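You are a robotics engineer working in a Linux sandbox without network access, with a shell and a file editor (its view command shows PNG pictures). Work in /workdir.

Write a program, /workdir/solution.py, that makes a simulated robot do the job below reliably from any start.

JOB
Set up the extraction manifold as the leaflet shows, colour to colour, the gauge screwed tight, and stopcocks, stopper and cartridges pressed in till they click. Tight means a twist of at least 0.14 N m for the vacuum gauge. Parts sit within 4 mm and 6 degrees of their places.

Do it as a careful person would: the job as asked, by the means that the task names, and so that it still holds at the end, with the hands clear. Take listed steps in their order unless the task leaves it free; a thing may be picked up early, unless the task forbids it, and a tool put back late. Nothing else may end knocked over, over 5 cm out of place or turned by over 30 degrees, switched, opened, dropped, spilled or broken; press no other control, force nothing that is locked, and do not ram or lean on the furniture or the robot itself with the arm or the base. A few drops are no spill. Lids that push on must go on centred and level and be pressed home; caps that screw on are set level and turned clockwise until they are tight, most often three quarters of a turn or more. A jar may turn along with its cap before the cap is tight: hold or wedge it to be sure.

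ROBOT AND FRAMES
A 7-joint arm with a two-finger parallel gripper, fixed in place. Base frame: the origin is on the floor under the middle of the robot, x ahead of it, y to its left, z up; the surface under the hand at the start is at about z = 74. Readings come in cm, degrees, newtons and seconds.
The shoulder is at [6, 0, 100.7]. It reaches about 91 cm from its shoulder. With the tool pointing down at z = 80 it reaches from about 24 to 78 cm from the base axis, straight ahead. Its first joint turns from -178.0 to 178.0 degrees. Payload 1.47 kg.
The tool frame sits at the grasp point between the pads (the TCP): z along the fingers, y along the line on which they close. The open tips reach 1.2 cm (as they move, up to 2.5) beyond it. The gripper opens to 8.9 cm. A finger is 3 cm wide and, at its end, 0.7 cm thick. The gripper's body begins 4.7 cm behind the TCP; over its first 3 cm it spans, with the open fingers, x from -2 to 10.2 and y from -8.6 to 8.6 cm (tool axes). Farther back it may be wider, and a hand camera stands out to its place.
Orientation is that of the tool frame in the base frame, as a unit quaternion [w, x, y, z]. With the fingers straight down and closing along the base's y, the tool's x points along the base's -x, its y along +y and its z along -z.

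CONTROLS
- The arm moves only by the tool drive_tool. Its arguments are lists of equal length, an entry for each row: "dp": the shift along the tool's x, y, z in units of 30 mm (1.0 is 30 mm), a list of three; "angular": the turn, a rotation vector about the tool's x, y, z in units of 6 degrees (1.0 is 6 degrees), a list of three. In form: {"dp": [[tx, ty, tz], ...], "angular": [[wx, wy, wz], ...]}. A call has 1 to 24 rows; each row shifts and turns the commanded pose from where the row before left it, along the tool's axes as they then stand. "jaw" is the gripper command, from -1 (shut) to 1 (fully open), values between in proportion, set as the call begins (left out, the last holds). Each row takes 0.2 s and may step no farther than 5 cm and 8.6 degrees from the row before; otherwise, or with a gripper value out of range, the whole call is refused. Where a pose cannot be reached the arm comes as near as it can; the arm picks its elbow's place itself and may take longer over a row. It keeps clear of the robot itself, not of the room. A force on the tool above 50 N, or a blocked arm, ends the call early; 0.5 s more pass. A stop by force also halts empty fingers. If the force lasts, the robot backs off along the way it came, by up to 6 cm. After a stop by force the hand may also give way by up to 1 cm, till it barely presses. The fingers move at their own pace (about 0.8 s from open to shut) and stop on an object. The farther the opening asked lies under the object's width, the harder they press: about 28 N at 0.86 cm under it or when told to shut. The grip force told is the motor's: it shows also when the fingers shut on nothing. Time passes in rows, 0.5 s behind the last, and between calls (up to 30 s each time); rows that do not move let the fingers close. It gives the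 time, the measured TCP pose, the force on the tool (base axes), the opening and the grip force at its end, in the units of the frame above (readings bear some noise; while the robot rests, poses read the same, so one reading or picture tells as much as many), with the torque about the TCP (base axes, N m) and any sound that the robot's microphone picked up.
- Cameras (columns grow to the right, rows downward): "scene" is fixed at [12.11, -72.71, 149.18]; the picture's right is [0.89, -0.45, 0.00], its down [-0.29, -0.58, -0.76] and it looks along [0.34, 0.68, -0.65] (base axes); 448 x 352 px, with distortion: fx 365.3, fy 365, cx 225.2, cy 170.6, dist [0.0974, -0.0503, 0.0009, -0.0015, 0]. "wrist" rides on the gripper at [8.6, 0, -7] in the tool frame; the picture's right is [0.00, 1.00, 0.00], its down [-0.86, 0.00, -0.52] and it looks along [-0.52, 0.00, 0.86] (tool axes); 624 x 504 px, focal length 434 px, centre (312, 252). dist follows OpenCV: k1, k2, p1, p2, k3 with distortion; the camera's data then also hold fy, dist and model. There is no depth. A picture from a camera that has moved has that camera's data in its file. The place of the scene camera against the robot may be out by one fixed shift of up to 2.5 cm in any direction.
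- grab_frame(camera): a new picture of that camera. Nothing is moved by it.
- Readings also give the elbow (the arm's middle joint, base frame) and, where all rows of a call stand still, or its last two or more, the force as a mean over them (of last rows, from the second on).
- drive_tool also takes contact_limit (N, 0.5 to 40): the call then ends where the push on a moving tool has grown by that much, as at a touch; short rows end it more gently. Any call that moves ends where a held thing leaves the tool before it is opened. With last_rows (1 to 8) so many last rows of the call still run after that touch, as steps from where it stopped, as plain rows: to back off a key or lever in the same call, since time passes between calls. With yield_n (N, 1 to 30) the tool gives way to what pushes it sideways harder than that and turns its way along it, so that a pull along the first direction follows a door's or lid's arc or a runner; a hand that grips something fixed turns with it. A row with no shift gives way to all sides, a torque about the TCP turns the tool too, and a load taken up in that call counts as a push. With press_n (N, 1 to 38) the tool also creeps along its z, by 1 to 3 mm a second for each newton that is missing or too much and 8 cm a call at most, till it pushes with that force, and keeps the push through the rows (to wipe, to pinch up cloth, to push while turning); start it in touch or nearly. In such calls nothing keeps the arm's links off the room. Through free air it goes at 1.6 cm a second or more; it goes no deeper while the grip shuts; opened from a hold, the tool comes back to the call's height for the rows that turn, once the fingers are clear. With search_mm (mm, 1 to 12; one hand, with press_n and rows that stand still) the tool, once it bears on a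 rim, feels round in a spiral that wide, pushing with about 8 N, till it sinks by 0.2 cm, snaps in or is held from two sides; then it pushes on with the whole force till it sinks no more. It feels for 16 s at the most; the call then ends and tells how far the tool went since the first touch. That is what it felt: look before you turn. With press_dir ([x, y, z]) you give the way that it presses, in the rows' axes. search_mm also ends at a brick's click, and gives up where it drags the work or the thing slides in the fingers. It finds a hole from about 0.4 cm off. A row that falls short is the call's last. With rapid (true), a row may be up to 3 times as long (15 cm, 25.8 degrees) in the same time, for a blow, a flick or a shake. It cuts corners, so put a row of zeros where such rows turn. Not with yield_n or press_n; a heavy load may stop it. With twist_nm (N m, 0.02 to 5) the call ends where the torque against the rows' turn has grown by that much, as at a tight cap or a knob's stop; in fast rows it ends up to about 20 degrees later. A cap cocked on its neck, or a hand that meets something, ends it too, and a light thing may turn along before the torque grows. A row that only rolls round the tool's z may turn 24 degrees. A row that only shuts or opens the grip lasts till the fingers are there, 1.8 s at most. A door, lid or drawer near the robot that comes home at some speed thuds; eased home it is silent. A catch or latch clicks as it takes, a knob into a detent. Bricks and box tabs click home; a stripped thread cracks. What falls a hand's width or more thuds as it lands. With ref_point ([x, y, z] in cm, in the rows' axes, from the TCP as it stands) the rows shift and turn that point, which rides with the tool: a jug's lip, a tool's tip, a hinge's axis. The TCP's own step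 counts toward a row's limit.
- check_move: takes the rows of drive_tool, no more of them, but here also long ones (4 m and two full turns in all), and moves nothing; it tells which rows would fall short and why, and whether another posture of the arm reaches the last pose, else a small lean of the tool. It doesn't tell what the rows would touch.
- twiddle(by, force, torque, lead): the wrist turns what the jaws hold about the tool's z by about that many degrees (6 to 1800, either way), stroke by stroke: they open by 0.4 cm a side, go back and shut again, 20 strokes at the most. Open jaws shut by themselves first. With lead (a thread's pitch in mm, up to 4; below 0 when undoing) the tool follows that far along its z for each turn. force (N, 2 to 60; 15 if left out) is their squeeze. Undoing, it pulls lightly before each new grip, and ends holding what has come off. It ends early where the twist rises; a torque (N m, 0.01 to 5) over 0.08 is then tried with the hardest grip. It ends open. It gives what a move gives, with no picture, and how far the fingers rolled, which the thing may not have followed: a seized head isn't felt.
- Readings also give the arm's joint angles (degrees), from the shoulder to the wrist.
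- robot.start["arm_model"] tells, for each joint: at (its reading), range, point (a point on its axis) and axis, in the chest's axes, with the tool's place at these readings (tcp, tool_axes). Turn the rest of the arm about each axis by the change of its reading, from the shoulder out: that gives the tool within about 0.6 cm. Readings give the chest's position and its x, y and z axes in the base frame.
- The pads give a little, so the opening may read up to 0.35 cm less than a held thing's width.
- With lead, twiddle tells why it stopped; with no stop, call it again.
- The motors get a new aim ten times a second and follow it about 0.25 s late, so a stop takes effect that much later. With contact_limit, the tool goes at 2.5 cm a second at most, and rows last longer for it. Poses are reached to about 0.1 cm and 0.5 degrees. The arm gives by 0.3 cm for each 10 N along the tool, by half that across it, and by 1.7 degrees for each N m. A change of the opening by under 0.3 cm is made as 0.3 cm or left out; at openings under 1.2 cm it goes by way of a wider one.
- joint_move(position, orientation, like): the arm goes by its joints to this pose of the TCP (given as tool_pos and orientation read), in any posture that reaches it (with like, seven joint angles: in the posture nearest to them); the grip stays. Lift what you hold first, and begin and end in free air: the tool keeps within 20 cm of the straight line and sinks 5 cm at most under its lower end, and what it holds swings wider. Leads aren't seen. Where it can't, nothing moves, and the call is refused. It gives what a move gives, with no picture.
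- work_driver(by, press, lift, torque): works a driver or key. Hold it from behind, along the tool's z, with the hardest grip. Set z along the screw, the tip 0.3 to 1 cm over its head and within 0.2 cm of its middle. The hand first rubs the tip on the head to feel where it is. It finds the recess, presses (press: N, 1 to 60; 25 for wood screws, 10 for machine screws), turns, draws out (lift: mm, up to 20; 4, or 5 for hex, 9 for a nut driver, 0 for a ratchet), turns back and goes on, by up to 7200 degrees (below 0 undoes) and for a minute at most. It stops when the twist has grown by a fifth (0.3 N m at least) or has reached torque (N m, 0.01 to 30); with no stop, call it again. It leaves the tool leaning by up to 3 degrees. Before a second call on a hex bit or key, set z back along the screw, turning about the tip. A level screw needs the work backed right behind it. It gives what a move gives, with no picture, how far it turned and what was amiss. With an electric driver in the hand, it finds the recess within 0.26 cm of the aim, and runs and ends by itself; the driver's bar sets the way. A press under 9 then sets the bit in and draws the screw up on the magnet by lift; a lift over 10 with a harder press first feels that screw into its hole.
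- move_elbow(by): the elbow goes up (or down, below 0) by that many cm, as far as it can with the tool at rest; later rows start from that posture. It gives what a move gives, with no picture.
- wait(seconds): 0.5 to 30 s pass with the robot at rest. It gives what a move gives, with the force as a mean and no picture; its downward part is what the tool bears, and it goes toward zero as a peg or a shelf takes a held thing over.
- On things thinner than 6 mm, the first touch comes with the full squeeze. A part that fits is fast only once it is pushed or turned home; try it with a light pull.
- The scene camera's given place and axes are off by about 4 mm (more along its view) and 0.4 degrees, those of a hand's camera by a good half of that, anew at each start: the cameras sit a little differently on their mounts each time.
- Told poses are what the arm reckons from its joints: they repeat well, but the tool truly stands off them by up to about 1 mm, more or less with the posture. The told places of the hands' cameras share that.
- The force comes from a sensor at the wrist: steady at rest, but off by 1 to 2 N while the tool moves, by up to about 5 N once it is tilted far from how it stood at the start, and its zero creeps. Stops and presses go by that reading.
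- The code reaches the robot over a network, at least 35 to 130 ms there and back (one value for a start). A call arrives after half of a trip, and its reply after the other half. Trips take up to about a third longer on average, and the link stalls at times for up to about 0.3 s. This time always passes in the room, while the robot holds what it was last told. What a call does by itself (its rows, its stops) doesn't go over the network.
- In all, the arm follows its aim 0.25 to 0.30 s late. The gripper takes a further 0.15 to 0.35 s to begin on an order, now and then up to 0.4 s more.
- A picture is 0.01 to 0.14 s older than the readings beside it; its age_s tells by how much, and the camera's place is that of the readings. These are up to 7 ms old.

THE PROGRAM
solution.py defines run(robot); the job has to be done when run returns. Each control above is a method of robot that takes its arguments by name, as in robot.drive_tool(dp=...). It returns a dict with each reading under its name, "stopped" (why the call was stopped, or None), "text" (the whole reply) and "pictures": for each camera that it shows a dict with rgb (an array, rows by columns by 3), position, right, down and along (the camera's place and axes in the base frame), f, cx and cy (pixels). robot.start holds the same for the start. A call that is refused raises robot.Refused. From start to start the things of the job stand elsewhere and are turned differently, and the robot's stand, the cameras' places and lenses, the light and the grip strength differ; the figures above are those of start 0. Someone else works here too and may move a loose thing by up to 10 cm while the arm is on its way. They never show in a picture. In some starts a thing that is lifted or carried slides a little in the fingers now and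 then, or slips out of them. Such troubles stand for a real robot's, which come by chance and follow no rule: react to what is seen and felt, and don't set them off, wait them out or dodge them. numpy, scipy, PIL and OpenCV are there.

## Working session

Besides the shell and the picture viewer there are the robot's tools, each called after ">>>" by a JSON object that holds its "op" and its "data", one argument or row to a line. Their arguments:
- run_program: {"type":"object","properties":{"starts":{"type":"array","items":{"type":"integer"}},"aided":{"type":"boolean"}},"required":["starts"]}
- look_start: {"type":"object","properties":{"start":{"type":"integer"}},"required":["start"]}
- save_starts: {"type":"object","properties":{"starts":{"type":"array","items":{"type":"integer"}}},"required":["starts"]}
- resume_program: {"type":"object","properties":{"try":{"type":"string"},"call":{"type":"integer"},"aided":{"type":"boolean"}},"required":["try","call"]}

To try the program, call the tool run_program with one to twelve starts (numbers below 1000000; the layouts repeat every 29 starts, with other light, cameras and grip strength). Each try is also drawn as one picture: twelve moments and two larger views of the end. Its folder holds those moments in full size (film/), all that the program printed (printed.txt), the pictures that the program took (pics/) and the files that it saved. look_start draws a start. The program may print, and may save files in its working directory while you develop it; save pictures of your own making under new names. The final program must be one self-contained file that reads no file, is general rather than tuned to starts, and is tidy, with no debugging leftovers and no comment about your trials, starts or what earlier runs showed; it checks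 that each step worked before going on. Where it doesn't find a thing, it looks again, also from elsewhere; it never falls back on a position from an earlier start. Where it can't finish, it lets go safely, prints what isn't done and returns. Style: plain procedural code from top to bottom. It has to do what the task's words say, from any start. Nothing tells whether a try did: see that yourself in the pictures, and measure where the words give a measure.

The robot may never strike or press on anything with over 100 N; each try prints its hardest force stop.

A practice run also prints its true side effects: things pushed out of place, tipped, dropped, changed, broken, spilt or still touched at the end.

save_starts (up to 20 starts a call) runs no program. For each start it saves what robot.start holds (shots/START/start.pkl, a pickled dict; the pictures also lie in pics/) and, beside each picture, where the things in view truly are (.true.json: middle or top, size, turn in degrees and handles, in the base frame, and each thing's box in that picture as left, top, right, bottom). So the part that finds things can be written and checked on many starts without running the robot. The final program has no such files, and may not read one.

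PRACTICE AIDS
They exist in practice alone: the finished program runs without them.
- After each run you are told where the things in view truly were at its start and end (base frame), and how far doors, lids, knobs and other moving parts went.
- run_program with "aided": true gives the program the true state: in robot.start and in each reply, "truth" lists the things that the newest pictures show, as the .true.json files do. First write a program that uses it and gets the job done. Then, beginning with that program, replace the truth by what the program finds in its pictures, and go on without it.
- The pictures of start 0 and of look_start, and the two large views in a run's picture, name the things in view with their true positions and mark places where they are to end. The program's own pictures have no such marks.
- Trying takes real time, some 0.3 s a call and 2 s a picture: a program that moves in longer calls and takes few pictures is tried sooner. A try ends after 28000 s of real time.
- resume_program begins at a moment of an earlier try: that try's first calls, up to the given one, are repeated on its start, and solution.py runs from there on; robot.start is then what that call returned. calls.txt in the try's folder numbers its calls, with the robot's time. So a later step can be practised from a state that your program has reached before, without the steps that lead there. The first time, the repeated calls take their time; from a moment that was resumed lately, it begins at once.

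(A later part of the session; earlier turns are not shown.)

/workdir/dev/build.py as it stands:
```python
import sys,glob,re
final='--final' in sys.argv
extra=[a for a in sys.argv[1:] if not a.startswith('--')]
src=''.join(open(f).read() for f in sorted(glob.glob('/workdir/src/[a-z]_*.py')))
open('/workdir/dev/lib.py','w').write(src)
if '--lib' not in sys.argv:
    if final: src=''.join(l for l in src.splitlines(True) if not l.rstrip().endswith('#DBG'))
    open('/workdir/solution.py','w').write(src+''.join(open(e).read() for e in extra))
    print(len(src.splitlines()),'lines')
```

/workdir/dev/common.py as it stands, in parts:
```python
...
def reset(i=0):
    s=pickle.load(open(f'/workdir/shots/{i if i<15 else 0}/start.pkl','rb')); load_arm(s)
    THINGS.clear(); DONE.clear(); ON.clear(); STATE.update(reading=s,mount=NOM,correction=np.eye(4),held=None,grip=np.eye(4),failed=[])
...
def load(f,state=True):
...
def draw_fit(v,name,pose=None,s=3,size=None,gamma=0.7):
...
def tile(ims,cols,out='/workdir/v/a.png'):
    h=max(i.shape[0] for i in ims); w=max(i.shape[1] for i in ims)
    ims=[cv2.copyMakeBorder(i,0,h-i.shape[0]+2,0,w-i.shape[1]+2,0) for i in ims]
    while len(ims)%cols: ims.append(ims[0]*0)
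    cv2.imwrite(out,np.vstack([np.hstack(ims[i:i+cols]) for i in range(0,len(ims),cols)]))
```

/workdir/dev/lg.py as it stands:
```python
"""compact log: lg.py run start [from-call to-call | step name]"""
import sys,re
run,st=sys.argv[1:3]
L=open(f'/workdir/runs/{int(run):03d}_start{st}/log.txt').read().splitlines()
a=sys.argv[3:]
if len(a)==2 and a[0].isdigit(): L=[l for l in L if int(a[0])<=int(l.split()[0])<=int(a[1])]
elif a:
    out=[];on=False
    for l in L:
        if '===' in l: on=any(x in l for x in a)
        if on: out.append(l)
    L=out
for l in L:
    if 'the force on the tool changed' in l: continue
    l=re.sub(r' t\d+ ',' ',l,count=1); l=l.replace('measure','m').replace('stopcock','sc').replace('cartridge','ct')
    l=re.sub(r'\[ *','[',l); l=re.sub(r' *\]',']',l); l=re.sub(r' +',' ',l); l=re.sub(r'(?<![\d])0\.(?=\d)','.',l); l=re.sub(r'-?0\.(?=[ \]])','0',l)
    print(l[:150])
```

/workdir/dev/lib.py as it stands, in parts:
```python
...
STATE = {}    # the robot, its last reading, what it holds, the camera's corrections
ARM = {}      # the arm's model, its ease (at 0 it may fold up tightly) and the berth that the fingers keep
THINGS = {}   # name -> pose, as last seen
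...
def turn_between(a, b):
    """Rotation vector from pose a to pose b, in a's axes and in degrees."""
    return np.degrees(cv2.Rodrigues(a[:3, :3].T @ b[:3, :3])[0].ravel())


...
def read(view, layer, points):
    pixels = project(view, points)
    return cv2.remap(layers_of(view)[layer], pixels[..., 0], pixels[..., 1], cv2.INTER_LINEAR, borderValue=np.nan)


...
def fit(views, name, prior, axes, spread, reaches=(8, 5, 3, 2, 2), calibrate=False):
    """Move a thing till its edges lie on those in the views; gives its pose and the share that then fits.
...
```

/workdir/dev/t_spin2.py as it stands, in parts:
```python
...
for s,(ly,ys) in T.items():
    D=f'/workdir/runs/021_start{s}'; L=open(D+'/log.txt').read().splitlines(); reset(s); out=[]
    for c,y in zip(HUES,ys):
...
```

```bash
cd /workdir/dev; for s in 0 1 2 3 4 5 6 7 8 9 10 12; do python - <<E
import re
L=open('/workdir/runs/021_start$s/log.txt').read().splitlines()
on=False;out=[]
for l in L:
    if '===' in l:
        if on: print($s,' '.join(out))
        on='stopper' in l or 'lid' in l; out=[l.split()[3]]
    elif on:
        t=l.split(' ',2)[2]
        if t.startswith('hop'): out.append(re.sub(r' +','',t.split(' off')[0])[3:])
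        elif t.startswith('search h'): out.append('S'+t.split()[1])
        elif t.startswith('press'): out.append('p'+t.split()[1]+':'+t.split()[-1].strip(']')[-4:] if t.split()[-1]!=']' else 'p'+t.split()[1]+':'+t.split()[-2][-4:])
        elif 'snap' in t: out.append('SNAP')
        elif 'TROUBLE' in t: out.append('T')
        elif 'walls' in t: out.append(t)
if on: print($s,' '.join(out)[:300])
E
done; grep -h TROUBLE /workdir/runs/021_start*/log.txt | cut -d' ' -f4- | sed 's/red \|yellow \|green \|blue \|purple //g' | sort | uniq -c | sort -rn; python lg.py 21 5 "lid"; python lg.py 21 10 "lid"
```

```text
0 lid (0,0)h0.06
0 stopper (0,0)h0.10 p12:0.93 p18:0.92 SNAP p24:0.68 p2:0.65
1 lid (0,0)h0.12
1 stopper (0,0)h0.09 p12:1.06 p18:1.05 SNAP p24:0.95 p2:0.94
2 lid (0,0)h0.21 p7:4.05
2 stopper (0,0)h0.03 p12:0.99 p18:91. SNAP p24:90.8 p2:0.79
3 lid (0,0)h2.43 p7:5.62 p7:5.42 p7:4.72 p7:4.16 p7:4.15
3 stopper (0,0)h-0.18 p12:90.7 p18:90.7 SNAP p24:0.58 p2:0.58
4 lid (0,0)h0.22 p7:4.07
4 stopper (0,0)h0.12 p12:1.02 SNAP p18:90.9 p2:90.9
5 lid T T (0,0)h2.48 p7:5.63 p7:5.43 p7:5.43 (1,0)h2.62 p7:6.47 (-1,0)h2.02 p7:84.2 p7:84.2
5 stopper (0,0)h0.10 p12:1.01 p18:0.98 SNAP p24:0.78 p2:0.76
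6 lid (0,0)h0.43 p7:4.06
6 stopper (0,0)h0.51 p7:0.98 p12:0.97 p18:0.95 SNAP p24:0.84 p2:0.85
7 lid T (0,0)h0.16 p7:4.05
7 stopper (0,0)h0.06 p12:0.97 p18:0.95 SNAP p24:0.84 p2:0.85
8 lid (0,0)h-0.02
8 stopper (0,0)h0.08 p12:0.96 p18:0.94 SNAP p24:0.82 p2:0.81
9 lid (0,0)h2.45 p7:85.9 p7:85.6 p7:5.39 p7:4.39 p7:4.17 p7:4.17
9 stopper (0,0)h0.04 p12:0.95 p18:0.95 SNAP p24:0.88 p2:0.84
10 lid T T (0,0)h2.49 p7:85.8 p7:5.55 p7:85.4 p7:85.4 (1,0)h2.77 p7:86.2 p7:85.8 p7:5.57 p7:5.54 (-1,0)h2.48 p7:4.07
10 stopper (0,0)h0.07 p12:0.99 p18:0.97 SNAP p24:0.85 p2:0.84
12 lid T (0,0)h2.42 p7:4.08 p7:4.06
12 stopper (0,0)h0.10 p12:0.98 p18:0.94 SNAP p24:0.83 p2:0.83
     11 stopcock: the stopcock slipped out of the fingers
      8 cartridge: there is no place from which to see the cartridge
      6 stopcock: there is no room for the hand
      4 stopcock: the stopcock was not where it had been
      3 stopcock: there is no clear way for the arm
      3 lid: the tank was not where it had been
      2 cartridge: the fingers met something beside the cartridge
      1 tube: there is no room for the hand
      1 stopcock: the lid is not to be found
      1 stopcock: the fingers did not get a true hold on the stopcock
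      1 rack: the rack was not where it had been
      1 rack: the rack slipped out of the fingers
      1 lid: the lid was not where it had been
      1 lid: the lid slipped out of the fingers
      1 lid: the fingers did not get a true hold on the lid
      1 cartridge: there is no room for the hand
      1 cartridge: there is no clear way for the arm
      1 cartridge: the cartridge was not where it had been
314 === lid
319 m tank .82 d[-.01 -.05 -.05] r[.1 0 .4] at [52.01 22.46 73.95]
319 m tank .82 d[.02 -.03 -.05] r[.1 0 -.1] at [52.01 22.46 73.95]
319 m stopper .86 d[-.01 .04 -.01] r[.1 0 -.1] at [64.68 -1.52 74.59]
322 m lid .92 d[-.07 .03 -.02] r[.1 -.2 .1] at [74.97 52.34 73.98]
322 m lid .92 d[-.07 .15 -.02] r[.1 -.2 .1] at [74.97 52.34 73.98]
326 m lid .03 d[.27 0 0] r[0 0 .8] at [75.24 52.35 74.]
330 m lid .85 d[-.02 .06 .01] r[0 -.2 .4] at [78.57 47.78 74.01]
330 m lid .06 d[.26 .07 .01] r[0 0 1.] at [75.23 52.41 74.01]
331 TROUBLE lid: the lid was not where it had been
335 m tank .83 d[-.05 -.07 -.05] r[.1 0 .2] at [52.02 22.46 73.95]
335 m tank .83 d[0 0 -.05] r[.1 0 .1] at [52.01 22.46 73.95]
335 m stopper .90 d[0 -.02 -.01] r[-.1 0 .4] at [64.69 -1.49 74.59]
338 m lid .87 d[-.1 .08 -.01] r[0 -.2 .2] at [78.57 47.79 73.99]
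338 m lid .87 d[0 .01 -.01] r[0 -.2 0] at [78.57 47.79 73.99]
342 m lid .86 d[-.01 -.02 .03] r[-.1 0 0] at [78.56 47.77 74.03]
347 gap 1.27 for 1.3
355 m tank .80 d[-.02 -.09 -.05] r[.1 0 .3] at [52. 22.46 73.95]
355 m tank .80 d[-.01 0 -.05] r[.1 0 0] at [52. 22.46 73.95]
355 m stopper .88 d[.02 .01 -.01] r[.1 0 -.3] at [64.67 -1.5 74.59]
358 m lid .99 d[0 .04 0] r[0 -.1 .3] at [68.7 41.56 74.]
358 m lid .99 d[.15 .39 0] r[-.1 -.1 2.5] at [68.7 41.56 74.]
358 plan lid -> tank cost 5.0 ease 1 berth .15 hold 4.8 w1.2 pitch -24 head 90 seat [0 0 10] 0
362 m lid .60 d[-.01 .03 .05] r[.2 0 0] at [68.69 41.59 74.05]
367 gap 1.2 for 1.2
373 m gauge .00 d[0 0 0] r[0 0 0] at [51.99 5.26 85.55]
373 TROUBLE lid: the tank was not where it had been
373 refused a move was refused: it found no way there; nothing moved
382 m lid .59 d[.03 -.1 .02] r[-.1 -.1 .2] at [54.03 43.9 74.02]
386 m tank .55 d[-.22 -.08 -.06] r[0 .1 1.2] at [51.81 22.44 73.94]
386 m tank .55 d[-.2 -.01 -.06] r[0 .1 .8] at [51.8 22.44 73.94]
389 m lid .97 d[.02 -.03 -.03] r[0 -.1 .3] at [54.04 43.91 73.97]
389 m lid .97 d[.01 .01 -.03] r[0 -.1 -.1] at [54.04 43.91 73.97]
389 plan lid -> tank cost 2.8 ease 1 berth .15 hold 2.6 w1.2 pitch 0 head 90 seat [0 0 10] 0
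393 m lid .67 d[.01 0 .01] r[-.1 -.1 0] at [54.05 43.91 74.01]
396 gap 1.2 for 1.2
401 m gauge .89 d[-.04 0 .05] r[0 0 0] at [52.01 5.26 85.58]
405 m lid .56 d[-.25 0 .04] r[.2 -3.5 .2] at [51.58 22.4 88.23]
409 hop (0, 0) h2.48 off [.12 -.02]
410 press 7 F[-1.9, 3.6, 1.9] at [51.96 22.56 85.63]
411 press 7 F[-.7, 1.6, 3.6] at [51.96 22.63 85.43]
412 press 7 F[-1.0, 1.5, 4.1] at [51.96 22.62 85.43]
415 m lid .54 d[.04 .15 0] r[-1.6 .4 -.1] at [51.88 22.51 86.96]
419 hop (1, 0) h2.62 off [.08 .07]
420 press 7 F[-2.2, .9, 4.3] at [52.2 22.51 86.47]
423 m lid .55 d[0 -.03 -.01] r[.4 0 -.1] at [52.17 22.46 86.91]
425 hop (-1, 0) h2.02 off [.13 0]
426 press 7 F[1.2, -.4, 3.5] at [51.77 22.35 84.2]
427 press 7 F[1.2, -.4, 3.8] at [51.77 22.35 84.2]
431 m lid .71 d[.07 -.02 .06] r[0 .1 -.8] at [51.89 22.42 84.01]
431 seated lid [.02 .07 .06] [-.1 -.1 -.8]
311 === lid
316 m tank .80 d[-.01 .18 -.02] r[.1 0 .3] at [51.96 12.41 73.98]
316 m tank .80 d[0 -.02 -.02] r[.1 0 -.1] at [51.96 12.41 73.98]
319 m lid 1.00 d[.04 0 -.02] r[0 -.1 .4] at [65.84 48.77 73.98]
319 m lid 1.00 d[.1 -.52 -.02] r[0 -.1 .1] at [65.84 48.78 73.98]
319 plan lid -> tank cost 5.9 ease 1 berth .15 hold 5.8 w1.2 pitch -24 head 90 seat [0 0 10] 0
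323 m lid .59 d[0 .02 .05] r[0 -.1 0] at [65.85 48.79 74.05]
328 gap .0 for 1.2
329 TROUBLE lid: the fingers did not get a true hold on the lid
334 m tank .79 d[-.02 .16 -.03] r[.1 .1 .3] at [51.95 12.41 73.97]
334 m tank .79 d[-.01 0 -.03] r[.1 .1 0] at [51.95 12.41 73.97]
337 m lid .05 d[.09 -.11 0] r[0 0 .4] at [65.94 48.69 74.]
337 searching lid None
343 m lid .96 d[.03 -.01 -.02] r[-.1 0 .2] at [64.84 41.05 73.98]
343 m lid .96 d[.06 .06 -.02] r[-.1 0 .1] at [64.84 41.05 73.98]
343 plan lid -> tank cost 4.1 ease 1 berth .15 hold 4.0 w1.2 pitch -12 head 90 seat [0 0 10] 0
347 m lid .63 d[.01 .01 .03] r[-.1 -.1 0] at [64.85 41.06 74.03]
350 gap 1.2 for 1.2
353 refused a move was refused: it found no way there; nothing moved
359 m gauge .00 d[0 0 0] r[0 0 0] at [51.86 -4.82 85.55]
359 TROUBLE lid: the tank was not where it had been
359 refused a move was refused: it found no way there; nothing moved
369 m lid .64 d[.05 -.07 .03] r[-.1 0 -.1] at [60.04 34.93 74.03]
373 m tank .73 d[-.01 .18 -.02] r[.1 0 -.2] at [51.96 12.42 73.98]
373 m tank .73 d[.01 .01 -.02] r[.1 0 .1] at [51.96 12.42 73.98]
376 m lid .99 d[.03 .01 -.05] r[-.1 -.1 -.2] at [60.02 34.92 73.95]
376 m lid .99 d[-.02 -.01 -.05] r[-.1 -.1 0] at [60.02 34.92 73.95]
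376 plan lid -> tank cost 2.2 ease 1 berth .15 hold 2.1 w1.2 pitch 0 head 90 seat [0 0 10] 0
380 m lid .65 d[.02 .03 .03] r[-.1 0 0] at [60.05 34.94 74.03]
385 gap 1.2 for 1.2
391 m gauge .79 d[.01 -.02 .04] r[0 0 0] at [51.9 -4.82 85.6]
395 m lid .53 d[-.26 0 .08] r[0 -3.2 -.1] at [51.75 12.39 88.22]
399 hop (0, 0) h2.49 off [.03 .01]
400 press 7 F[.1, -2.5, 1.8] at [51.96 12.44 85.8]
401 press 7 F[-.2, -1.8, 3.0] at [51.96 12.31 85.55]
402 press 7 F[-.4, -1.6, 3.5] at [51.93 12.25 85.4]
403 press 7 F[-1.1, .4, 5.1] at [51.92 12.25 85.4]
406 m lid .57 d[.3 -.13 -.1] r[1.3 3.4 .1] at [52.1 12.34 87.1]
408 hop (1, 0) h2.77 off [.03 0]
409 press 7 F[.0, -1.8, 1.7] at [52.18 12.58 86.2]
410 press 7 F[.6, -2.6, 3.1] at [52.18 12.49 85.8]
411 press 7 F[.8, -.5, 2.4] at [52.19 12.41 85.57]
412 press 7 F[.6, -1.9, 4.1] at [52.16 12.39 85.54]
415 m lid .57 d[.09 -.02 .01] r[.2 .8 0] at [52.17 12.32 87.05]
419 hop (-1, 0) h2.48 off [.08 .02]
420 press 7 F[2.1, -.8, 1.5] at [51.87 12.45 84.07]
424 m lid .65 d[-.1 -.06 .05] r[-.1 .1 0] at [51.87 12.35 84.03]
424 seated lid [.06 -.1 .05] [-.1 -.1 0]
```

```bash
cd /workdir/dev; cat > t_lid.py <<'E'
from common import *
ims=[]
for n in ('lid','rack'):
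  for s in (0,1,2,3,4,5,6,7,8,9,10,12):
    D=f'/workdir/runs/021_start{s}'; L=open(D+'/log.txt').read().splitlines(); reset(s)
    j=max(i for i,l in enumerate(L) if 'seated '+n in l)
    g=max(i for i,l in enumerate(L[:j]) if ' gap ' in l)
    i=min(i for i,l in enumerate(L) if i>g and 'measure '+n in l)
    v=load(f'{D}/v{int(L[i].split()[0]):04d}.pkl'); P=THINGS[n]; ax=v['tool'][:3,:3]
    out=[]
    for sp in ((0.03,0.03,0.03,.1,.1,.1),(0.5,0.2,0.5,2,1,2),(0.5,0.2,0.5,2,8,2)):
        q,sh=fit([v],n,P,ax,sp); out.append(f'{sh:.2f} d{((q-P)[:3,3]@ax).round(2)} r{(P[:3,:3]@turn_between(P,q)@ax).round(1)}')
    hop=[l.split(' ',2)[2].split(' off')[0] for l in L[i:j] if ' hop ' in l]
    print(n,s,re.sub(' +',' ',' | '.join(out)),hop[0],len(hop))
    if s in (5,0) : ims.append(draw_fit(v,n,P,2,500,.8))
tile(ims,2)
E
python t_lid.py
```

```text
lid 0 0.08 d[-0. -0.01 0.01] r[ 0. -0. -0.] | 0.78 d[-0.43 -0.01 0.41] r[ 0.1 -0.4 0.6] | 0.78 d[-0.44 -0.01 0.4 ] r[ 0.1 -0.7 0.6] hop (0, 0) h0.06 1
lid 1 0.07 d[0.04 0.01 0.03] r[ 0. -0. -0.] | 0.47 d[-0.05 0.01 0.57] r[-0.4 -0.5 -0. ] | 0.44 d[-0.07 0.02 0.57] r[-0.4 -0.8 -0. ] hop (0, 0) h0.12 1
lid 2 0.64 d[ 0.02 -0. 0.02] r[ 0.1 -0. -0. ] | 0.66 d[-0.02 -0.01 0.01] r[ 0.2 -0.7 -0. ] | 0.67 d[-0.04 -0.01 0. ] r[ 0.2 -1. -0. ] hop (0, 0) h0.21 1
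lid 3 0.07 d[0.04 0.01 0.03] r[ 0. -0. 0.] | 0.57 d[-0.03 -0.01 0.57] r[ 0.3 -1.2 0.2] | 0.59 d[-0.09 -0.01 0.57] r[ 0.3 -1.9 0.2] hop (0, 0) h2.43 1
lid 4 0.61 d[ 0.01 0.01 -0.02] r[ 0. -0. -0.1] | 0.73 d[-0.12 -0.04 -0.05] r[ 0.7 -1.6 0.4] | 0.74 d[-0.18 -0.04 -0.07] r[ 0.7 -2.5 0.4] hop (0, 0) h0.22 1
lid 5 0.57 d[ 0. 0.01 -0. ] r[-0. -0. 0.1] | 0.58 d[-0.05 0.01 -0.01] r[-0.1 -0.7 0. ] | 0.56 d[-0.25 -0. 0.03] r[ 0.2 -3.5 0.2] hop (0, 0) h2.48 3
lid 6 0.65 d[0.05 0.02 0. ] r[ 0. -0. 0.] | 0.77 d[ 0.11 0.01 -0.05] r[0.1 0.1 0.1] | 0.77 d[ 0.11 0.01 -0.05] r[0.1 0.1 0.1] hop (0, 0) h0.43 1
lid 7 0.71 d[-0.01 0. -0.02] r[ 0. -0. -0.] | 0.75 d[-0.07 -0. -0.05] r[ 0.2 -1. 0.1] | 0.75 d[-0.11 -0.01 -0.06] r[ 0.2 -1.6 0.1] hop (0, 0) h0.16 1
lid 8 0.73 d[-0.03 -0.03 -0. ] r[ 0.1 0. -0.1] | 0.81 d[-0.05 -0.04 0.03] r[ 0.3 0.1 -0.1] | 0.80 d[-0.06 -0.04 0.04] r[ 0.3 0.2 -0.1] hop (0, 0) h-0.02 1
lid 9 0.56 d[ 0. -0.01 -0.01] r[ 0. -0. -0.] | 0.54 d[-0.08 -0.01 -0.01] r[-0.2 -0.9 -0.2] | 0.55 d[-0.26 0.02 0.03] r[-0.4 -3.3 -0.2] hop (0, 0) h2.45 1
lid 10 0.55 d[-0. -0. -0.01] r[ 0. -0. -0.] | 0.56 d[-0.04 -0.01 -0.02] r[ 0. -0.5 -0. ] | 0.53 d[-0.26 -0. 0.08] r[-0. -3.2 -0.1] hop (0, 0) h2.49 3
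lid 12 0.57 d[-0.01 0.01 -0. ] r[ 0. -0. -0.1] | 0.56 d[-0.06 0.01 -0.01] r[-0. -0.6 -0.1] | 0.55 d[-0.09 0.02 0.01] r[-0.2 -0.9 -0.2] hop (0, 0) h2.42 1
rack 0 1.00 d[-0.02 0.04 0. ] r[-0.2 0. 0.2] | 1.00 d[-0.08 0.05 0. ] r[-0.3 -0.5 0.2] | 1.00 d[-0.09 0.05 0. ] r[-0.3 -0.6 0.2] hop (0, 0) h-0.05 1
rack 1 1.00 d[ 0. -0.05 -0.02] r[ 0.1 -0.1 -0.1] | 1.00 d[-0.04 -0.05 -0.01] r[ 0.1 -0.4 -0.1] | 1.00 d[-0.04 -0.05 -0.01] r[ 0.1 -0.5 -0.1] hop (0, 0) h-0.07 1
rack 2 1.00 d[0.02 0.01 0.03] r[-0. -0. 0.] | 1.00 d[-0.02 0.01 0.03] r[-0. -0.4 0. ] | 1.00 d[-0.03 0.01 0.02] r[-0. -0.5 0. ] hop (0, 0) h-0.00 1
rack 3 0.98 d[-0.01 -0.01 0.01] r[ 0. -0. 0.] | 1.00 d[-0.07 -0.02 0.02] r[ 0.2 -0.5 0.2] | 0.99 d[-0.08 -0.02 0.03] r[ 0.2 -0.6 0.2] hop (0, 0) h-0.02 1
rack 4 0.99 d[-0.03 0.01 0. ] r[-0.1 0. 0. ] | 1.00 d[-0.11 0.01 -0.01] r[-0.1 -0.6 0. ] | 1.00 d[-0.13 0.01 -0.01] r[-0.1 -0.8 0. ] hop (0, 0) h11.68 1
rack 5 1.00 d[-0.01 0.03 0.04] r[-0. -0. -0.] | 1.00 d[-0.05 0.04 0.03] r[-0.1 -0.4 -0.1] | 1.00 d[-0.06 0.04 0.03] r[-0.1 -0.5 -0.2] hop (0, 0) h-0.05 1
rack 6 1.00 d[-0.04 0.04 0.02] r[-0. 0. 0.] | 1.00 d[-0.13 0.05 0.02] r[-0.2 -0.8 -0.1] | 1.00 d[-0.15 0.05 0.02] r[-0.2 -1. -0.1] hop (0, 0) h0.02 1
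rack 7 1.00 d[ 0.01 -0.03 -0.02] r[ 0.1 -0. -0.1] | 1.00 d[-0.03 -0.03 -0.02] r[ 0.2 -0.4 -0.1] | 1.00 d[-0.04 -0.03 -0.02] r[ 0.2 -0.4 -0.1] hop (0, 0) h10.33 1
rack 8 1.00 d[-0.01 -0.02 -0.03] r[-0. -0. 0.] | 1.00 d[-0.08 -0.02 -0.04] r[ 0. -0.6 0.1] | 1.00 d[-0.09 -0.02 -0.05] r[ 0. -0.8 0.1] hop (0, 0) h-0.07 1
rack 9 1.00 d[ 0.01 -0.03 -0.02] r[ 0.1 -0. -0. ] | 1.00 d[-0.05 -0.04 -0.01] r[ 0.2 -0.5 0.1] | 1.00 d[-0.06 -0.04 -0.01] r[ 0.2 -0.6 0.1] hop (0, 0) h-0.08 1
rack 10 0.61 d[0.04 0.05 0.33] r[-0.1 -0. 0. ] | 1.00 d[-0.12 0.03 0.43] r[-0.2 -0.9 0. ] | 1.00 d[-0.13 0.03 0.43] r[-0.2 -1. 0. ] hop (0, 0) h-0.05 1
rack 12 0.01 d[ 0. -0. 0.] r[-0. -0. -0.] | 1.00 d[0.04 0.04 0.96] r[-0.1 0.1 -0.1] | 1.00 d[0.04 0.04 0.96] r[-0.1 0.2 -0.1] hop (0, 0) h-0.07 1
```

View /workdir/v/a.png

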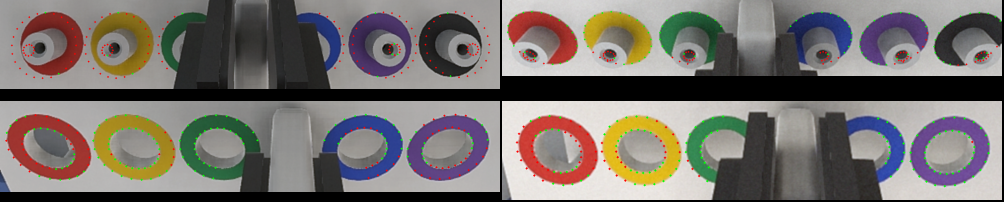

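```bash
cd /workdir/dev; cat t_pics.py; B=1 python t_pics.py 21 5 0.8 2 373 401; grep -n "no room\|no clear way" /workdir/runs/021_start*/log.txt | cut -c1-140
```

```text
"""whole pictures with boxes: t_pics.py run start scale cols call..."""
from common import *
run,st,s,cols=int(sys.argv[1]),int(sys.argv[2]),float(sys.argv[3]),int(sys.argv[4]); ims=[]; reset(st)
for c in sys.argv[5:]:
    v=load(f'/workdir/runs/{run:03d}_start{st}/v{int(c):04d}.pkl'); im=(255*(canvas(v,s)/255.)**.8).astype(np.uint8)
    draw_boxes(im,v,[n for n in THINGS if n!="table's end" and n not in ('leaflet','brass')] if os.environ.get('B') else [],s)
    cv2.putText(im,f'{c} {np.round(STATE["reading"]["joint angles"]).astype(int).tolist()}',(3,12),0,.4,(0,0,255),1); ims.append(im)
tile(ims,cols)
/workdir/runs/021_start1/log.txt:206:562 t1018 TROUBLE yellow stopcock: there is no clear way for the arm
/workdir/runs/021_start1/log.txt:209:568 t1044 TROUBLE yellow stopcock: there is no clear way for the arm
/workdir/runs/021_start1/log.txt:216:586 t1089 TROUBLE yellow stopcock: there is no clear way for the arm
/workdir/runs/021_start10/log.txt:331:793 t1425 TROUBLE green stopcock: there is no room for the hand
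/workdir/runs/021_start2/log.txt:83:238 t458 TROUBLE blue tube: there is no room for the hand
/workdir/runs/021_start2/log.txt:210:535 t962 TROUBLE green stopcock: there is no room for the hand
/workdir/runs/021_start3/log.txt:219:576 t1040 TROUBLE green stopcock: there is no room for the hand
/workdir/runs/021_start4/log.txt:342:849 t1504 TROUBLE yellow cartridge: there is no room for the hand
/workdir/runs/021_start5/log.txt:222:583 t1018 TROUBLE yellow stopcock: there is no room for the hand
/workdir/runs/021_start6/log.txt:411:1027 t1917 TROUBLE blue cartridge: there is no clear way for the arm
/workdir/runs/021_start9/log.txt:238:615 t1084 TROUBLE green stopcock: there is no room for the hand
/workdir/runs/021_start9/log.txt:369:923 t1617 TROUBLE purple stopcock: there is no room for the hand
```

View /workdir/v/a.png

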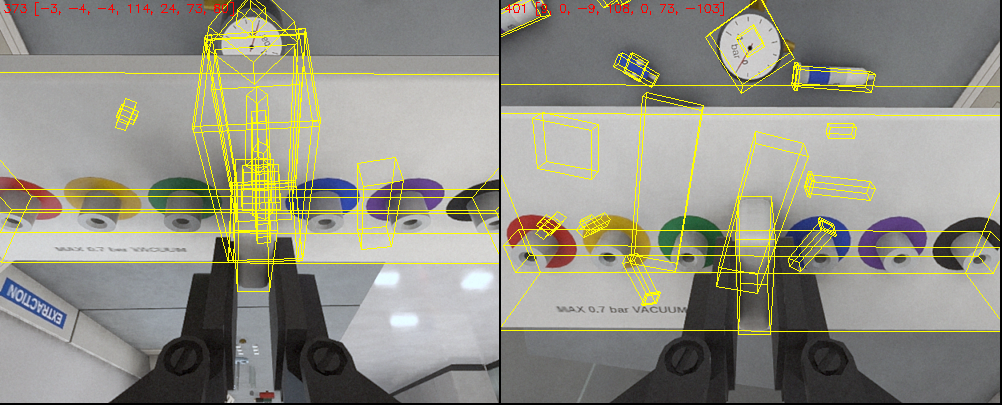

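```bash
cd /workdir/dev; for a in "10 775 800" "2 228 245" "2 520 542" "3 566 582" "4 838 855" "5 570 590" "6 1010 1035" "9 600 622" "9 910 930"; do echo "-- $a"; python lg.py 21 $a; done
```

```text
-- 10 775 800
776 m yellow sc .67 d[-.03 -.01 -.01] r[0 0 -.7] at [51.87 17.86 92.04]
776 seated yellow sc [.03 .01 0] [-.1 .2 -.7]
776 === green sc
781 m green sc .88 d[-.12 -.12 -.01] r[-165.5 -3.8 .2] at [42.99 9.54 74.59]
781 m green sc .89 d[-.22 .28 -.01] r[175.4 .4 0] at [42.99 9.53 74.59]
781 plan green sc -> None cost 17.6 ease 1 berth .15 hold 4.6 w2.0 pitch -20 head -0 seat [65.2 27.7 74.6] -67
782 way explored 1
787 m green sc .79 d[.02 -.01 .02] r[22.6 0 0] at [42.98 9.54 74.62]
792 gap 2.04 for 2.05
793 TROUBLE green sc: there is no room for the hand
-- 2 228 245
228 m green tube .55 d[-.03 -.03 -.01] r[0 0 0] at [22.46 57.98 85.22]
228 seated green tube [.03 .03 -.01] [0 .1 0]
228 === blue tube
233 m blue tube .64 d[-.03 .16 -.01] r[0 0 0] at [-7.71 64.71 84.46]
233 plan blue tube -> rack cost 5.7 ease 1 berth .15 hold 3.2 w1.6 pitch -10 head -165 seat [2.5 0 10.5] -45
238 m blue tube .62 d[-.07 -.04 -.02] r[0 .1 0] at [-7.78 64.67 84.45]
238 TROUBLE blue tube: there is no room for the hand
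242 m blue tube .55 d[.05 .04 -.01] r[0 0 0] at [-7.73 64.71 84.46]
242 plan blue tube -> rack cost 5.7 ease 1 berth .15 hold 2.6 w1.6 pitch 10 head 15 seat [2.5 0 10.5] 15
-- 2 520 542
522 m yellow sc .75 d[.02 -.01 -.03] r[0 0 -.7] at [20.37 60.04 91.97]
522 seated yellow sc [-.01 .02 -.01] [-.2 .1 -.7]
522 === green sc
527 m green sc .77 d[-.15 0 -.01] r[-163.1 4. -.4] at [37.92 27.91 74.59]
527 m green sc .77 d[-.41 -.08 -.01] r[-1.633e+02 2.100e+00 -1.000e-01] at [37.93 27.91 74.59]
527 m sc stand 1.00 d[-.04 -.07 -.02] r[0 0 0] at [45.52 26.5 73.98]
527 plan green sc -> None cost 18.6 ease 1 berth .15 hold 4.3 w3.8 pitch -10 head -90 seat [16.7 42.4 74.6] -46
531 m green sc .50 d[.05 .03 -.02] r[176. -.6 0] at [37.87 27.92 74.58]
534 gap 3.77 for 3.8000000000000003
535 TROUBLE green sc: there is no room for the hand
-- 3 566 582
567 m green sc .85 d[-.09 .08 -.01] r[-1.637e+02 3.000e-01 -1.000e-01] at [41.04 -25.74 74.59]
567 m green sc .87 d[.09 .22 -.02] r[-164.2 6.5 -.3] at [41.04 -25.75 74.58]
567 m sc stand .93 d[-.03 .02 0] r[0 0 -.1] at [46.02 -28.55 74.]
567 plan green sc -> None cost 22.4 ease 1 berth .15 hold 6.1 w3.8 pitch -10 head -90 seat [37.2 -34.5 74.6] 14
571 m green sc .53 d[.01 -.01 -.02] r[179.7 -.2 0] at [41.05 -25.74 74.58]
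575 gap 3.81 for 3.8000000000000003
576 TROUBLE green sc: there is no room for the hand
-- 4 838 855
838 m yellow ct .81 d[-.27 .13 .01] r[.2 0 .1] at [55.71 -9.69 75.06]
838 m yellow ct .86 d[-.15 -.1 .01] r[4.5 0 3.5] at [55.72 -9.7 75.06]
838 m sc stand .94 d[.06 .01 0] r[0 0 .1] at [46.71 -22.48 74.]
838 plan yellow ct -> None cost 21.1 ease 1 berth .15 hold 7.1 w1.6 pitch -35 head -0 seat [65.9 -4.7 75.1] 89
843 leaning .47
843 m yellow ct .91 d[.13 .02 -.03] r[-.8 -9.5 -.4] at [55.6 -9.75 75.02]
848 gap 1.52 for 1.56
849 TROUBLE yellow ct: there is no room for the hand
-- 5 570 590
573 m yellow sc .87 d[.26 -.27 -.01] r[-1.641e+02 -5.600e+00 -1.000e-01] at [32.05 -22.85 74.59]
573 m yellow sc .91 d[.18 -.16 -.01] r[171.9 6.2 -.6] at [32.05 -22.85 74.59]
573 m purple sc .77 d[.37 .1 -.01] r[-1.679e+02 1.700e+00 -1.000e-01] at [36.88 -21.06 74.59]
573 plan yellow sc -> None cost 16.1 ease 1 berth .15 hold 2.2 w2.1 pitch 0 head 180 seat [52.7 45.4 74.6] -47
577 m yellow sc .79 d[.04 -.02 -.02] r[19.8 0 -.1] at [32.08 -22.84 74.58]
582 gap 2.03 for 2.0500000000000003
583 TROUBLE yellow sc: there is no room for the hand
-- 6 1010 1035
1010 m green ct .76 d[-.02 -.07 0] r[.1 -.1 0] at [29.58 50.77 98.58]
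1010 seated green ct [-.06 -.04 0] [0 -.1 0]
1010 === blue ct
1016 m blue ct .99 d[.29 -.31 .01] r[4. 0 3.6] at [25.07 35.37 75.06]
1016 m blue ct .99 d[.23 .31 .01] r[-.9 0 -.5] at [25.07 35.37 75.06]
1016 plan blue ct -> blue sc cost 6.1 ease 1 berth .15 hold 5.2 w1.6 pitch 45 head 0 seat [0 0 6.6] -135
1020 m blue ct .97 d[0 -.05 .03] r[.2 0 .1] at [25.12 35.36 75.08]
1022 touch -.01
1025 gap 1.55 for 1.56
1027 TROUBLE blue ct: there is no clear way for the arm
1027 way explored 2
1028 refused a move was refused: it found no way there; nothing moved
-- 9 600 622
604 m green sc .85 d[.1 .12 -.01] r[170.9 -4.3 .4] at [61.56 -6.49 74.59]
604 m green sc .84 d[.22 .08 -.01] r[-165.3 -.4 0] at [61.55 -6.49 74.59]
604 plan green sc -> None cost 13.6 ease 1 berth .15 hold .8 w2.0 pitch 0 head 0 seat [66.1 .1 74.6] 92
610 m green sc .75 d[.01 0 0] r[26.1 0 .3] at [61.56 -6.49 74.6]
614 gap 2.03 for 2.05
615 TROUBLE green sc: there is no room for the hand
621 m green sc .74 d[.05 .17 -.01] r[-.6 0 0] at [61.21 -9.52 74.59]
-- 9 910 930
910 drive_tool: stopped in row 6: the held thing left the tool; the commande heard None F[1.8, .5, -1.4] at [36.01, -33.84, 86.75]
910 TROUBLE purple sc: the purple sc slipped out of the fingers
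914 m purple sc .77 d[-.19 -.17 -.01] r[-164.4 -1.9 .3] at [42.05 -40.82 74.59]
914 m purple sc .02 d[2.99 .24 0] r[.8 149.5 99.4] at [36.69 -33.11 74.6]
914 m sc stand 1.00 d[-.06 -.01 -.02] r[0 0 -.1] at [46.01 -28.52 73.98]
914 plan purple sc -> None cost 16.7 ease 1 berth .15 hold 4.6 w3.8 pitch -10 head -90 seat [34.6 -35.3 74.6] 41
918 m purple sc .53 d[0 0 -.02] r[134.7 0 0] at [42.05 -40.82 74.58]
922 gap 3.81 for 3.8000000000000003
923 TROUBLE purple sc: there is no room for the hand
```

```bash
cd /workdir/dev; python lg.py 21 1 530 640; sed -n 543,566p /workdir/runs/021_start1/calls.txt | cut -c1-220; cat t_map.py; cat dry.py | head -80
```

```text
535 m red sc .56 d[.06 -.02 -.08] r[-.3 -.4 -.1] at [47. 11.1 94.28]
535 handle [158. -9.]
535 m lid .73 d[-.07 0 .03] r[0 .2 -.3] at [46.89 2.55 84.09]
538 hop (0, 0) h.08 off [-.01 .01]
539 press 12 F[-.8, -.2, 10.5] at [47.1 11.1 92.13]
540 drive_tool: None heard snap F[-1.9, -1.0, 18.1] at [47.12, 11.08, 93.92]
540 press 18 F[-1.9, -1.0, 18.1] at [47.06 11.09 92.02]
541 press 2 F[2.4, 1.2, 2.7] at [46.84 11.06 92.02]
545 m red sc .78 d[-.15 -.02 -.03] r[0 0 1.3] at [46.83 11.04 92.06]
545 seated red sc [.15 .02 -.03] [0 .2 1.3]
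545 === yellow sc
545 way explored 1
550 m yellow sc .74 d[.1 -.23 -.01] r[-167.9 -2.3 .3] at [39.6 -5.8 74.59]
550 m yellow sc .76 d[.06 -.82 -.01] r[-167.8 -6.3 .2] at [39.6 -5.8 74.59]
550 plan yellow sc -> None cost 21.6 ease 0 berth .15 hold 9.2 w3.8 pitch -35 head 90 seat [47.1 24.7 74.6] -61
556 m yellow sc .72 d[.03 -.14 .04] r[5.4 -.1 -.5] at [39.74 -5.76 74.64]
560 gap 3.81 for 3.8
562 TROUBLE yellow sc: there is no clear way for the arm
568 m yellow sc .73 d[.01 .01 .03] r[-6.4 0 -.2] at [39.73 -5.75 74.63]
568 TROUBLE yellow sc: there is no clear way for the arm
569 way explored 2
575 m yellow sc .77 d[.25 -.3 -.02] r[-168. -5.7 .7] at [39.57 -5.78 74.58]
575 m yellow sc .79 d[-.02 .16 -.02] r[-.7 0 .2] at [39.57 -5.78 74.58]
575 plan yellow sc -> None cost 22.0 ease 0 berth .15 hold 9.7 w3.8 pitch -27 head 90 seat [53.3 21.8 74.6] -67
581 m yellow sc .72 d[-.16 -.15 .01] r[7.3 0 0] at [39.73 -5.94 74.61]
584 gap 3.81 for 3.8
586 TROUBLE yellow sc: there is no clear way for the arm
587 way explored 2
589 joint_move: the held thing left the tool; the commanded pose is now the heard None F[-.6, -1.1, .4] at [36.98, -17.99, 82.2]
589 TROUBLE yellow sc: the yellow sc slipped out of the fingers
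594 m yellow sc .83 d[.06 .18 0] r[-1.676e+02 3.700e+00 1.000e-01] at [32.97 -17.26 74.6]
594 m yellow sc .02 d[-.33 -.44 0] r[107.5 10.7 7.9] at [37.04 -21.16 74.6]
594 plan yellow sc -> None cost 14.7 ease 1 berth .15 hold 1.5 w2.1 pitch 0 head 180 seat [51.1 24.9 74.6] -93
598 m yellow sc .72 d[.08 .04 .01] r[-2.5 0 0] at [32.98 -17.35 74.61]
603 gap 2.05 for 2.0500000000000003
605 way explored 2
614 m yellow sc .77 d[-.01 .23 .01] r[-2.7 0 -.1] at [51.32 24.9 74.61]
614 plan yellow sc -> sc stand cost 6.1 ease 1 berth .15 hold 1.5 w1.2 pitch 60 head 0 seat [-8. 0 4.6] -45
620 m yellow sc .82 d[-.03 .02 0] r[3. 0 -.2] at [51.34 24.93 74.6]
622 touch .04
626 gap 1.15 for 1.2
636 m yellow sc .50 d[.02 0 .11] r[.4 -.3 -11.9] at [41.13 -25.45 81.15]
636 m sc stand .98 d[-.05 .03 .07] r[0 0 -.1] at [41.08 -33.42 74.07]
640 hop (0, 0) h.05 off [.01 -.05]
543 974.5 s drive_tool
544 975.6 s wait
545 975.7 s grab_frame
546 979.2 s joint_move
547 981.4 s joint_move
548 983.2 s drive_tool
549 984.2 s wait
550 984.3 s grab_frame
551 996.6 s drive_tool
552 1002.3 s joint_move
553 1003.8 s joint_move
554 1006.8 s drive_tool
555 1007.9 s wait
556 1007.9 s grab_frame
557 1010.6 s drive_tool
558 1011.7 s drive_tool
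559 1012.5 s drive_tool
560 1014.2 s drive_tool
561 1015.2 s drive_tool
562 1018.3 s drive_tool
563 1034.1 s drive_tool
564 1038.6 s drive_tool
565 1039.8 s drive_tool
566 1042.4 s drive_tool
"""top view of a surveyed layout: t_map.py start name ..."""
from dry import *
from t_plan import stock
def topview(centre,half=22,s=12):
    im=np.full((2*half*s,2*half*s,3),255,np.uint8)
    def px(p): return np.int32(np.c_[(centre[1]-p[:,1]+half)*s,(centre[0]-p[:,0]+half)*s])
    for n,P in THINGS.items():
        if n=="table's end": continue
        col={'red':(0,0,255),'yellow':(0,190,220),'green':(0,160,0),'blue':(255,0,0),'purple':(200,0,160)}.get(n.split()[0],(60,60,60))
        for b in BOXES[kind_of(n)]: cv2.polylines(im,[cv2.convexHull(px(apply(P,corners(b))))],True,col,1)
    for r in (20,30,40,50,60,70): cv2.circle(im,tuple(map(int,px(ARM['points'][:1])[0])),r*s,(200,200,200),1)
    return im
if __name__=='__main__':
    ims=[]
    for i,name in zip(sys.argv[1::2],sys.argv[2::2]):
        stock(int(i))
        for n in STEPS[:STEPS.index(name)]: ON[n]=home_of(n); THINGS[n]=THINGS[ON[n]]@seats(n,ON[n])[0]
        ims.append(topview(THINGS[name][:3,3]))
    tile(ims,len(ims))
"""kinematic stand-in for the robot: exercises planning and motion without pictures"""
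from common import *
class Refused(Exception): pass
class Dry:
    Refused=Refused
    def __init__(s,joints,gap=8.88):
        s.q=np.radians(joints); s.pose=forward(s.q)[0]; s.gap=gap; s.t=0; s.width=1.2; s.warn=[]; s.high=0; s.carry=0
    def reply(s,**k):
        return dict({'t':s.t,'tool_pos':s.pose[:3,3].tolist(),'orientation':quaternion(s.pose),'joint angles':np.degrees(s.q).tolist(),'finger_gap':s.gap,'stopped':None,'ft_force':[0,0,0]},**k)
    def wait(s,seconds): s.t+=seconds; return s.reply()
    def track(s,pose):
        q=s.q
        for i in range(30):
            tool,points,axes=forward(q)
            e=np.r_[(pose[:3,3]-tool[:3,3])/30,cv2.Rodrigues(pose[:3,:3]@tool[:3,:3].T)[0].ravel()]
            if np.linalg.norm(e)<1e-3: break
            J=np.vstack([np.cross(axes,tool[:3,3]-points).T/30,axes.T]); st=J.T@np.linalg.solve(J@J.T+1e-4*np.eye(6),e)
            q=np.clip(q+st*min(1,.3/np.abs(st).max()),ARM['limits'][:,0],ARM['limits'][:,1])
        else: s.warn.append(f'unreach{pose[:3,3].round()}')
        s.q,s.pose=q,pose
    def drive_tool(s,dp,angular,jaw=None,**k):
        if jaw is not None: s.gap=s.width if jaw==-1 and s.width else (jaw+1)/2*8.88
        p=s.pose
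        for d,a in zip(dp,angular):
            assert np.linalg.norm(d)*3<5 and np.linalg.norm(a)*6<8.6
            p=p@frame(cv2.Rodrigues(np.radians(np.array(a,float)*6))[0],np.array(d)*3); s.track(p); s.t+=.2
        s.t+=.5
        if STATE['held']: s.high=max(s.high,p[2,3])
        return s.reply()
    def joint_move(s,position,orientation,like):
        q=np.radians(like); s.t+=1+np.degrees(np.abs(q-s.q).max())/45
        if STATE['held']: s.high=max(s.high,max(forward(j)[0][2,3] for j in swing(s.q,q)))
        s.q=q; STATE['reading']=dict(STATE['reading'],tool_pos=position,orientation=orientation); s.pose=tool_pose(); return s.reply()
    def twiddle(s,**k): return s.reply(**{'fingers rolled':900,'stopped':'rose to the torque'})
def patch():
    lib.note=lambda t: STATE.setdefault('log',[]).append(t)
    lib.look=lambda: dict(tool=tool_pose()); lib.measure=lambda *a,**k: True; lib.notice=lambda *a:None; lib.sightings=lambda *a,**k:[]
    lib.handle_score=lambda *a:100
    def lower(goal,mouth=0): glide(goal); return True
    lib.lower=lower
    def press(force,*a,**k): STATE['clicked']|=force>10
    lib.press=press
    g=lib.grasp
    def grasp(name,hold): STATE['robot'].width=hold['width']; return g(name,hold)
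    lib.grasp=grasp
def start(joints=None,gap=8.88):
    r=Dry(joints or STATE['reading']['joint angles'],gap); STATE.update(robot=r,reading=r.reply(),clicked=False,turned=False,log=[]); return r
os.chdir('/tmp')
```

```bash
cd /workdir/dev; grep -h " plan " /workdir/runs/021_start*/log.txt | grep -v "ease 1" | cut -c1-170; cat t_way.py t_upto.py t_dry.py; python - <<'E'
from common import *
reset(1)
for c in (545,550,556,568,575,581,594):
    v=load(f'/workdir/runs/021_start1/v{c:04d}.pkl'); print(c,STATE['reading']['joint angles'],STATE['reading']['tool_pos'])
print(np.degrees(ARM['limits']).round(), ARM['points'].round(1))
E
```

```text
550 t984 plan yellow stopcock -> None cost 21.6 ease 0 berth 0.15 hold 9.2 w3.8 pitch -35 head 90 seat [47.1 24.7 74.6] -61
575 t1056 plan yellow stopcock -> None cost 22.0 ease 0 berth 0.15 hold 9.7 w3.8 pitch -27 head 90 seat [53.3 21.8 74.6] -67
615 t1114 plan green stopcock -> None cost 19.9 ease 0 berth 0.15 hold 7.7 w3.8 pitch -10 head 90 seat [25.2 62.6 74.6] -19
993 t1726 plan red cartridge -> None cost 22.2 ease 0 berth -0.25 hold 9.3 w1.6 pitch -10 head -0 seat [ 32.4 -34.7  75.1] 11
1005 t1766 plan red cartridge -> None cost 23.4 ease 0 berth -0.25 hold 9.9 w1.6 pitch 10 head 180 seat [ 33.2 -36.4  75. ] 41
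1017 t1811 plan red cartridge -> None cost 24.7 ease 0 berth -0.25 hold 10.0 w7.6 pitch -27 head 75 seat [ 35.3 -13.5  75. ] 9
from dry import *
run,call,name=sys.argv[1:4]
reset(int(run.split('start')[1])); load(f'/workdir/runs/{run}/v{int(call):04d}.pkl'); patch(); r=start(gap=STATE['reading']['finger_gap'])
t=time.time()
try: install(name)
except RuntimeError as e: print('STOP',e)
print('\n'.join(l for l in STATE['log'] if l.startswith(('plan','TROUBLE','way'))), r.warn[:5], f'{time.time()-t:.0f}s high {r.high:.0f}')
"""dry-run one step with all earlier parts put home: t_upto.py start name"""
from dry import *
from t_plan import stock
def upto(i,name):
    stock(i)
    for n in STEPS[:STEPS.index(name)]:
        ON[n]=home_of(n); THINGS[n]=THINGS[ON[n]]@seats(n,ON[n])[0]; DONE.add(n)
    patch(); return start()
if __name__=='__main__':
    name=sys.argv[2]; r=upto(int(sys.argv[1]),name); print(THINGS[name][:3,3].round(1),np.round(bearing(THINGS[name][:3,3])),round(heading(site(THINGS[name])[:3,0])))
    ps=lib.plan_swings
    def dbg(boxes,goal):
        try: return ps(boxes,goal)
        except RuntimeError:
            s,e=joint_angles(),posture(goal)
            print('held',STATE['held'],'here',tool_pose()[:3,3].round(),np.degrees(s).round(),round(room_at(boxes,tool_pose(),s),1),'goal',goal[:3,3].round(),np.degrees(e).round(),round(room_at(boxes,goal),1))
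            sys.exit()
    lib.plan_swings=dbg; t=time.time()
    try: install(name)
    except RuntimeError as e: print('STOP',e)
    print('\n'.join(l for l in STATE['log'] if l.startswith(('plan','TROUBLE','way'))), r.warn[:5], f'{time.time()-t:.0f}s high {r.high:.0f}')
"""whole job without pictures on surveyed layouts: t_dry.py starts"""
from dry import *
from t_plan import stock
import io,contextlib
for i in map(int,sys.argv[1:]):
    stock(i); 
    if i==int(sys.argv[1]): patch()
    r=start(); out=[]; t0=time.time()
    for n in STEPS:
        STATE['log']=[]; r.high=0; t=time.time(); r.warn=[]
        with contextlib.redirect_stdout(io.StringIO()):
            try: install(n)
            except RuntimeError: STATE['log'].append('TROUBLE x: GAVE UP'); STATE['held']=None; ON[n]=home_of(n); THINGS[n]=THINGS[ON[n]]@seats(n,ON[n])[0]; DONE.add(n)
        o=[]
        for l in STATE['log']:
            if l.startswith('plan'): b=l.split('-> ')[1].split(' cost')[0]; o.append(('T' if b=='None' else 'S' if 'stand' in b else 'H')+l.split('cost ')[1].split('.')[0]+'!'*('ease 1' not in l)+'!'*('berth -' in l))
            if l.startswith('way'): o.append('w'+l[-1])
            if l.startswith('TROUBLE'): o.append('<'+l.split(': ')[1][:28]+'>')
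        out.append(''.join(w[0] for w in n.split())+':'+','.join(o)+(f'^{r.high:.0f}' if r.high>108 else '')+(f'({time.time()-t:.0f}s)' if time.time()-t>12 else '')+(str(r.warn[:1]) if r.warn else ''))
    print(i,f'{time.time()-t0:.0f}s robot {r.t:.0f}s',' '.join(out),flush=True)
545 [15.0, -9.3, 0.2, 123.3, -0.3, 66.4, 15.5] [46.85, 11.01, 98.87]
550 [-56.0, -11.6, -4.5, 167.8, 66.7, 60.8, -152.9] [30.98, -10.19, 82.57]
556 [3.2, -12.8, -4.1, 159.9, 144.5, 2.6, 31.7] [38.84, -3.94, 81.99]
568 [-0.3, -12.6, 0.9, 159.8, 141.6, 2.2, 36.8] [38.96, -3.89, 82.05]
575 [-38.7, -27.1, -0.9, 169.9, 60.2, 46.1, -125.0] [33.75, -8.7, 84.93]
581 [16.7, -7.7, -43.5, 155.9, -127.3, -10.2, -80.8] [38.94, -3.9, 81.96]
594 [-44.4, -24.0, -1.1, 162.7, 39.1, 34.2, -90.8] [32.76, -20.13, 86.57]
[[-175.  175.]
 [-116.  118.]
 [-175.  175.]
 [  -3.  181.]
 [-175.  175.]
 [ -95.  178.]
 [-175.  175.]] [[  6.    0.  100.7]
 [  6.    0.  100.7]
 [ -1.6 -22.2 118.2]
 [  3.  -21.8 120.7]
 [ 35.  -10.  128.9]
 [ 35.  -10.  128.9]
 [ 41.7  -6.3 119.2]]
```

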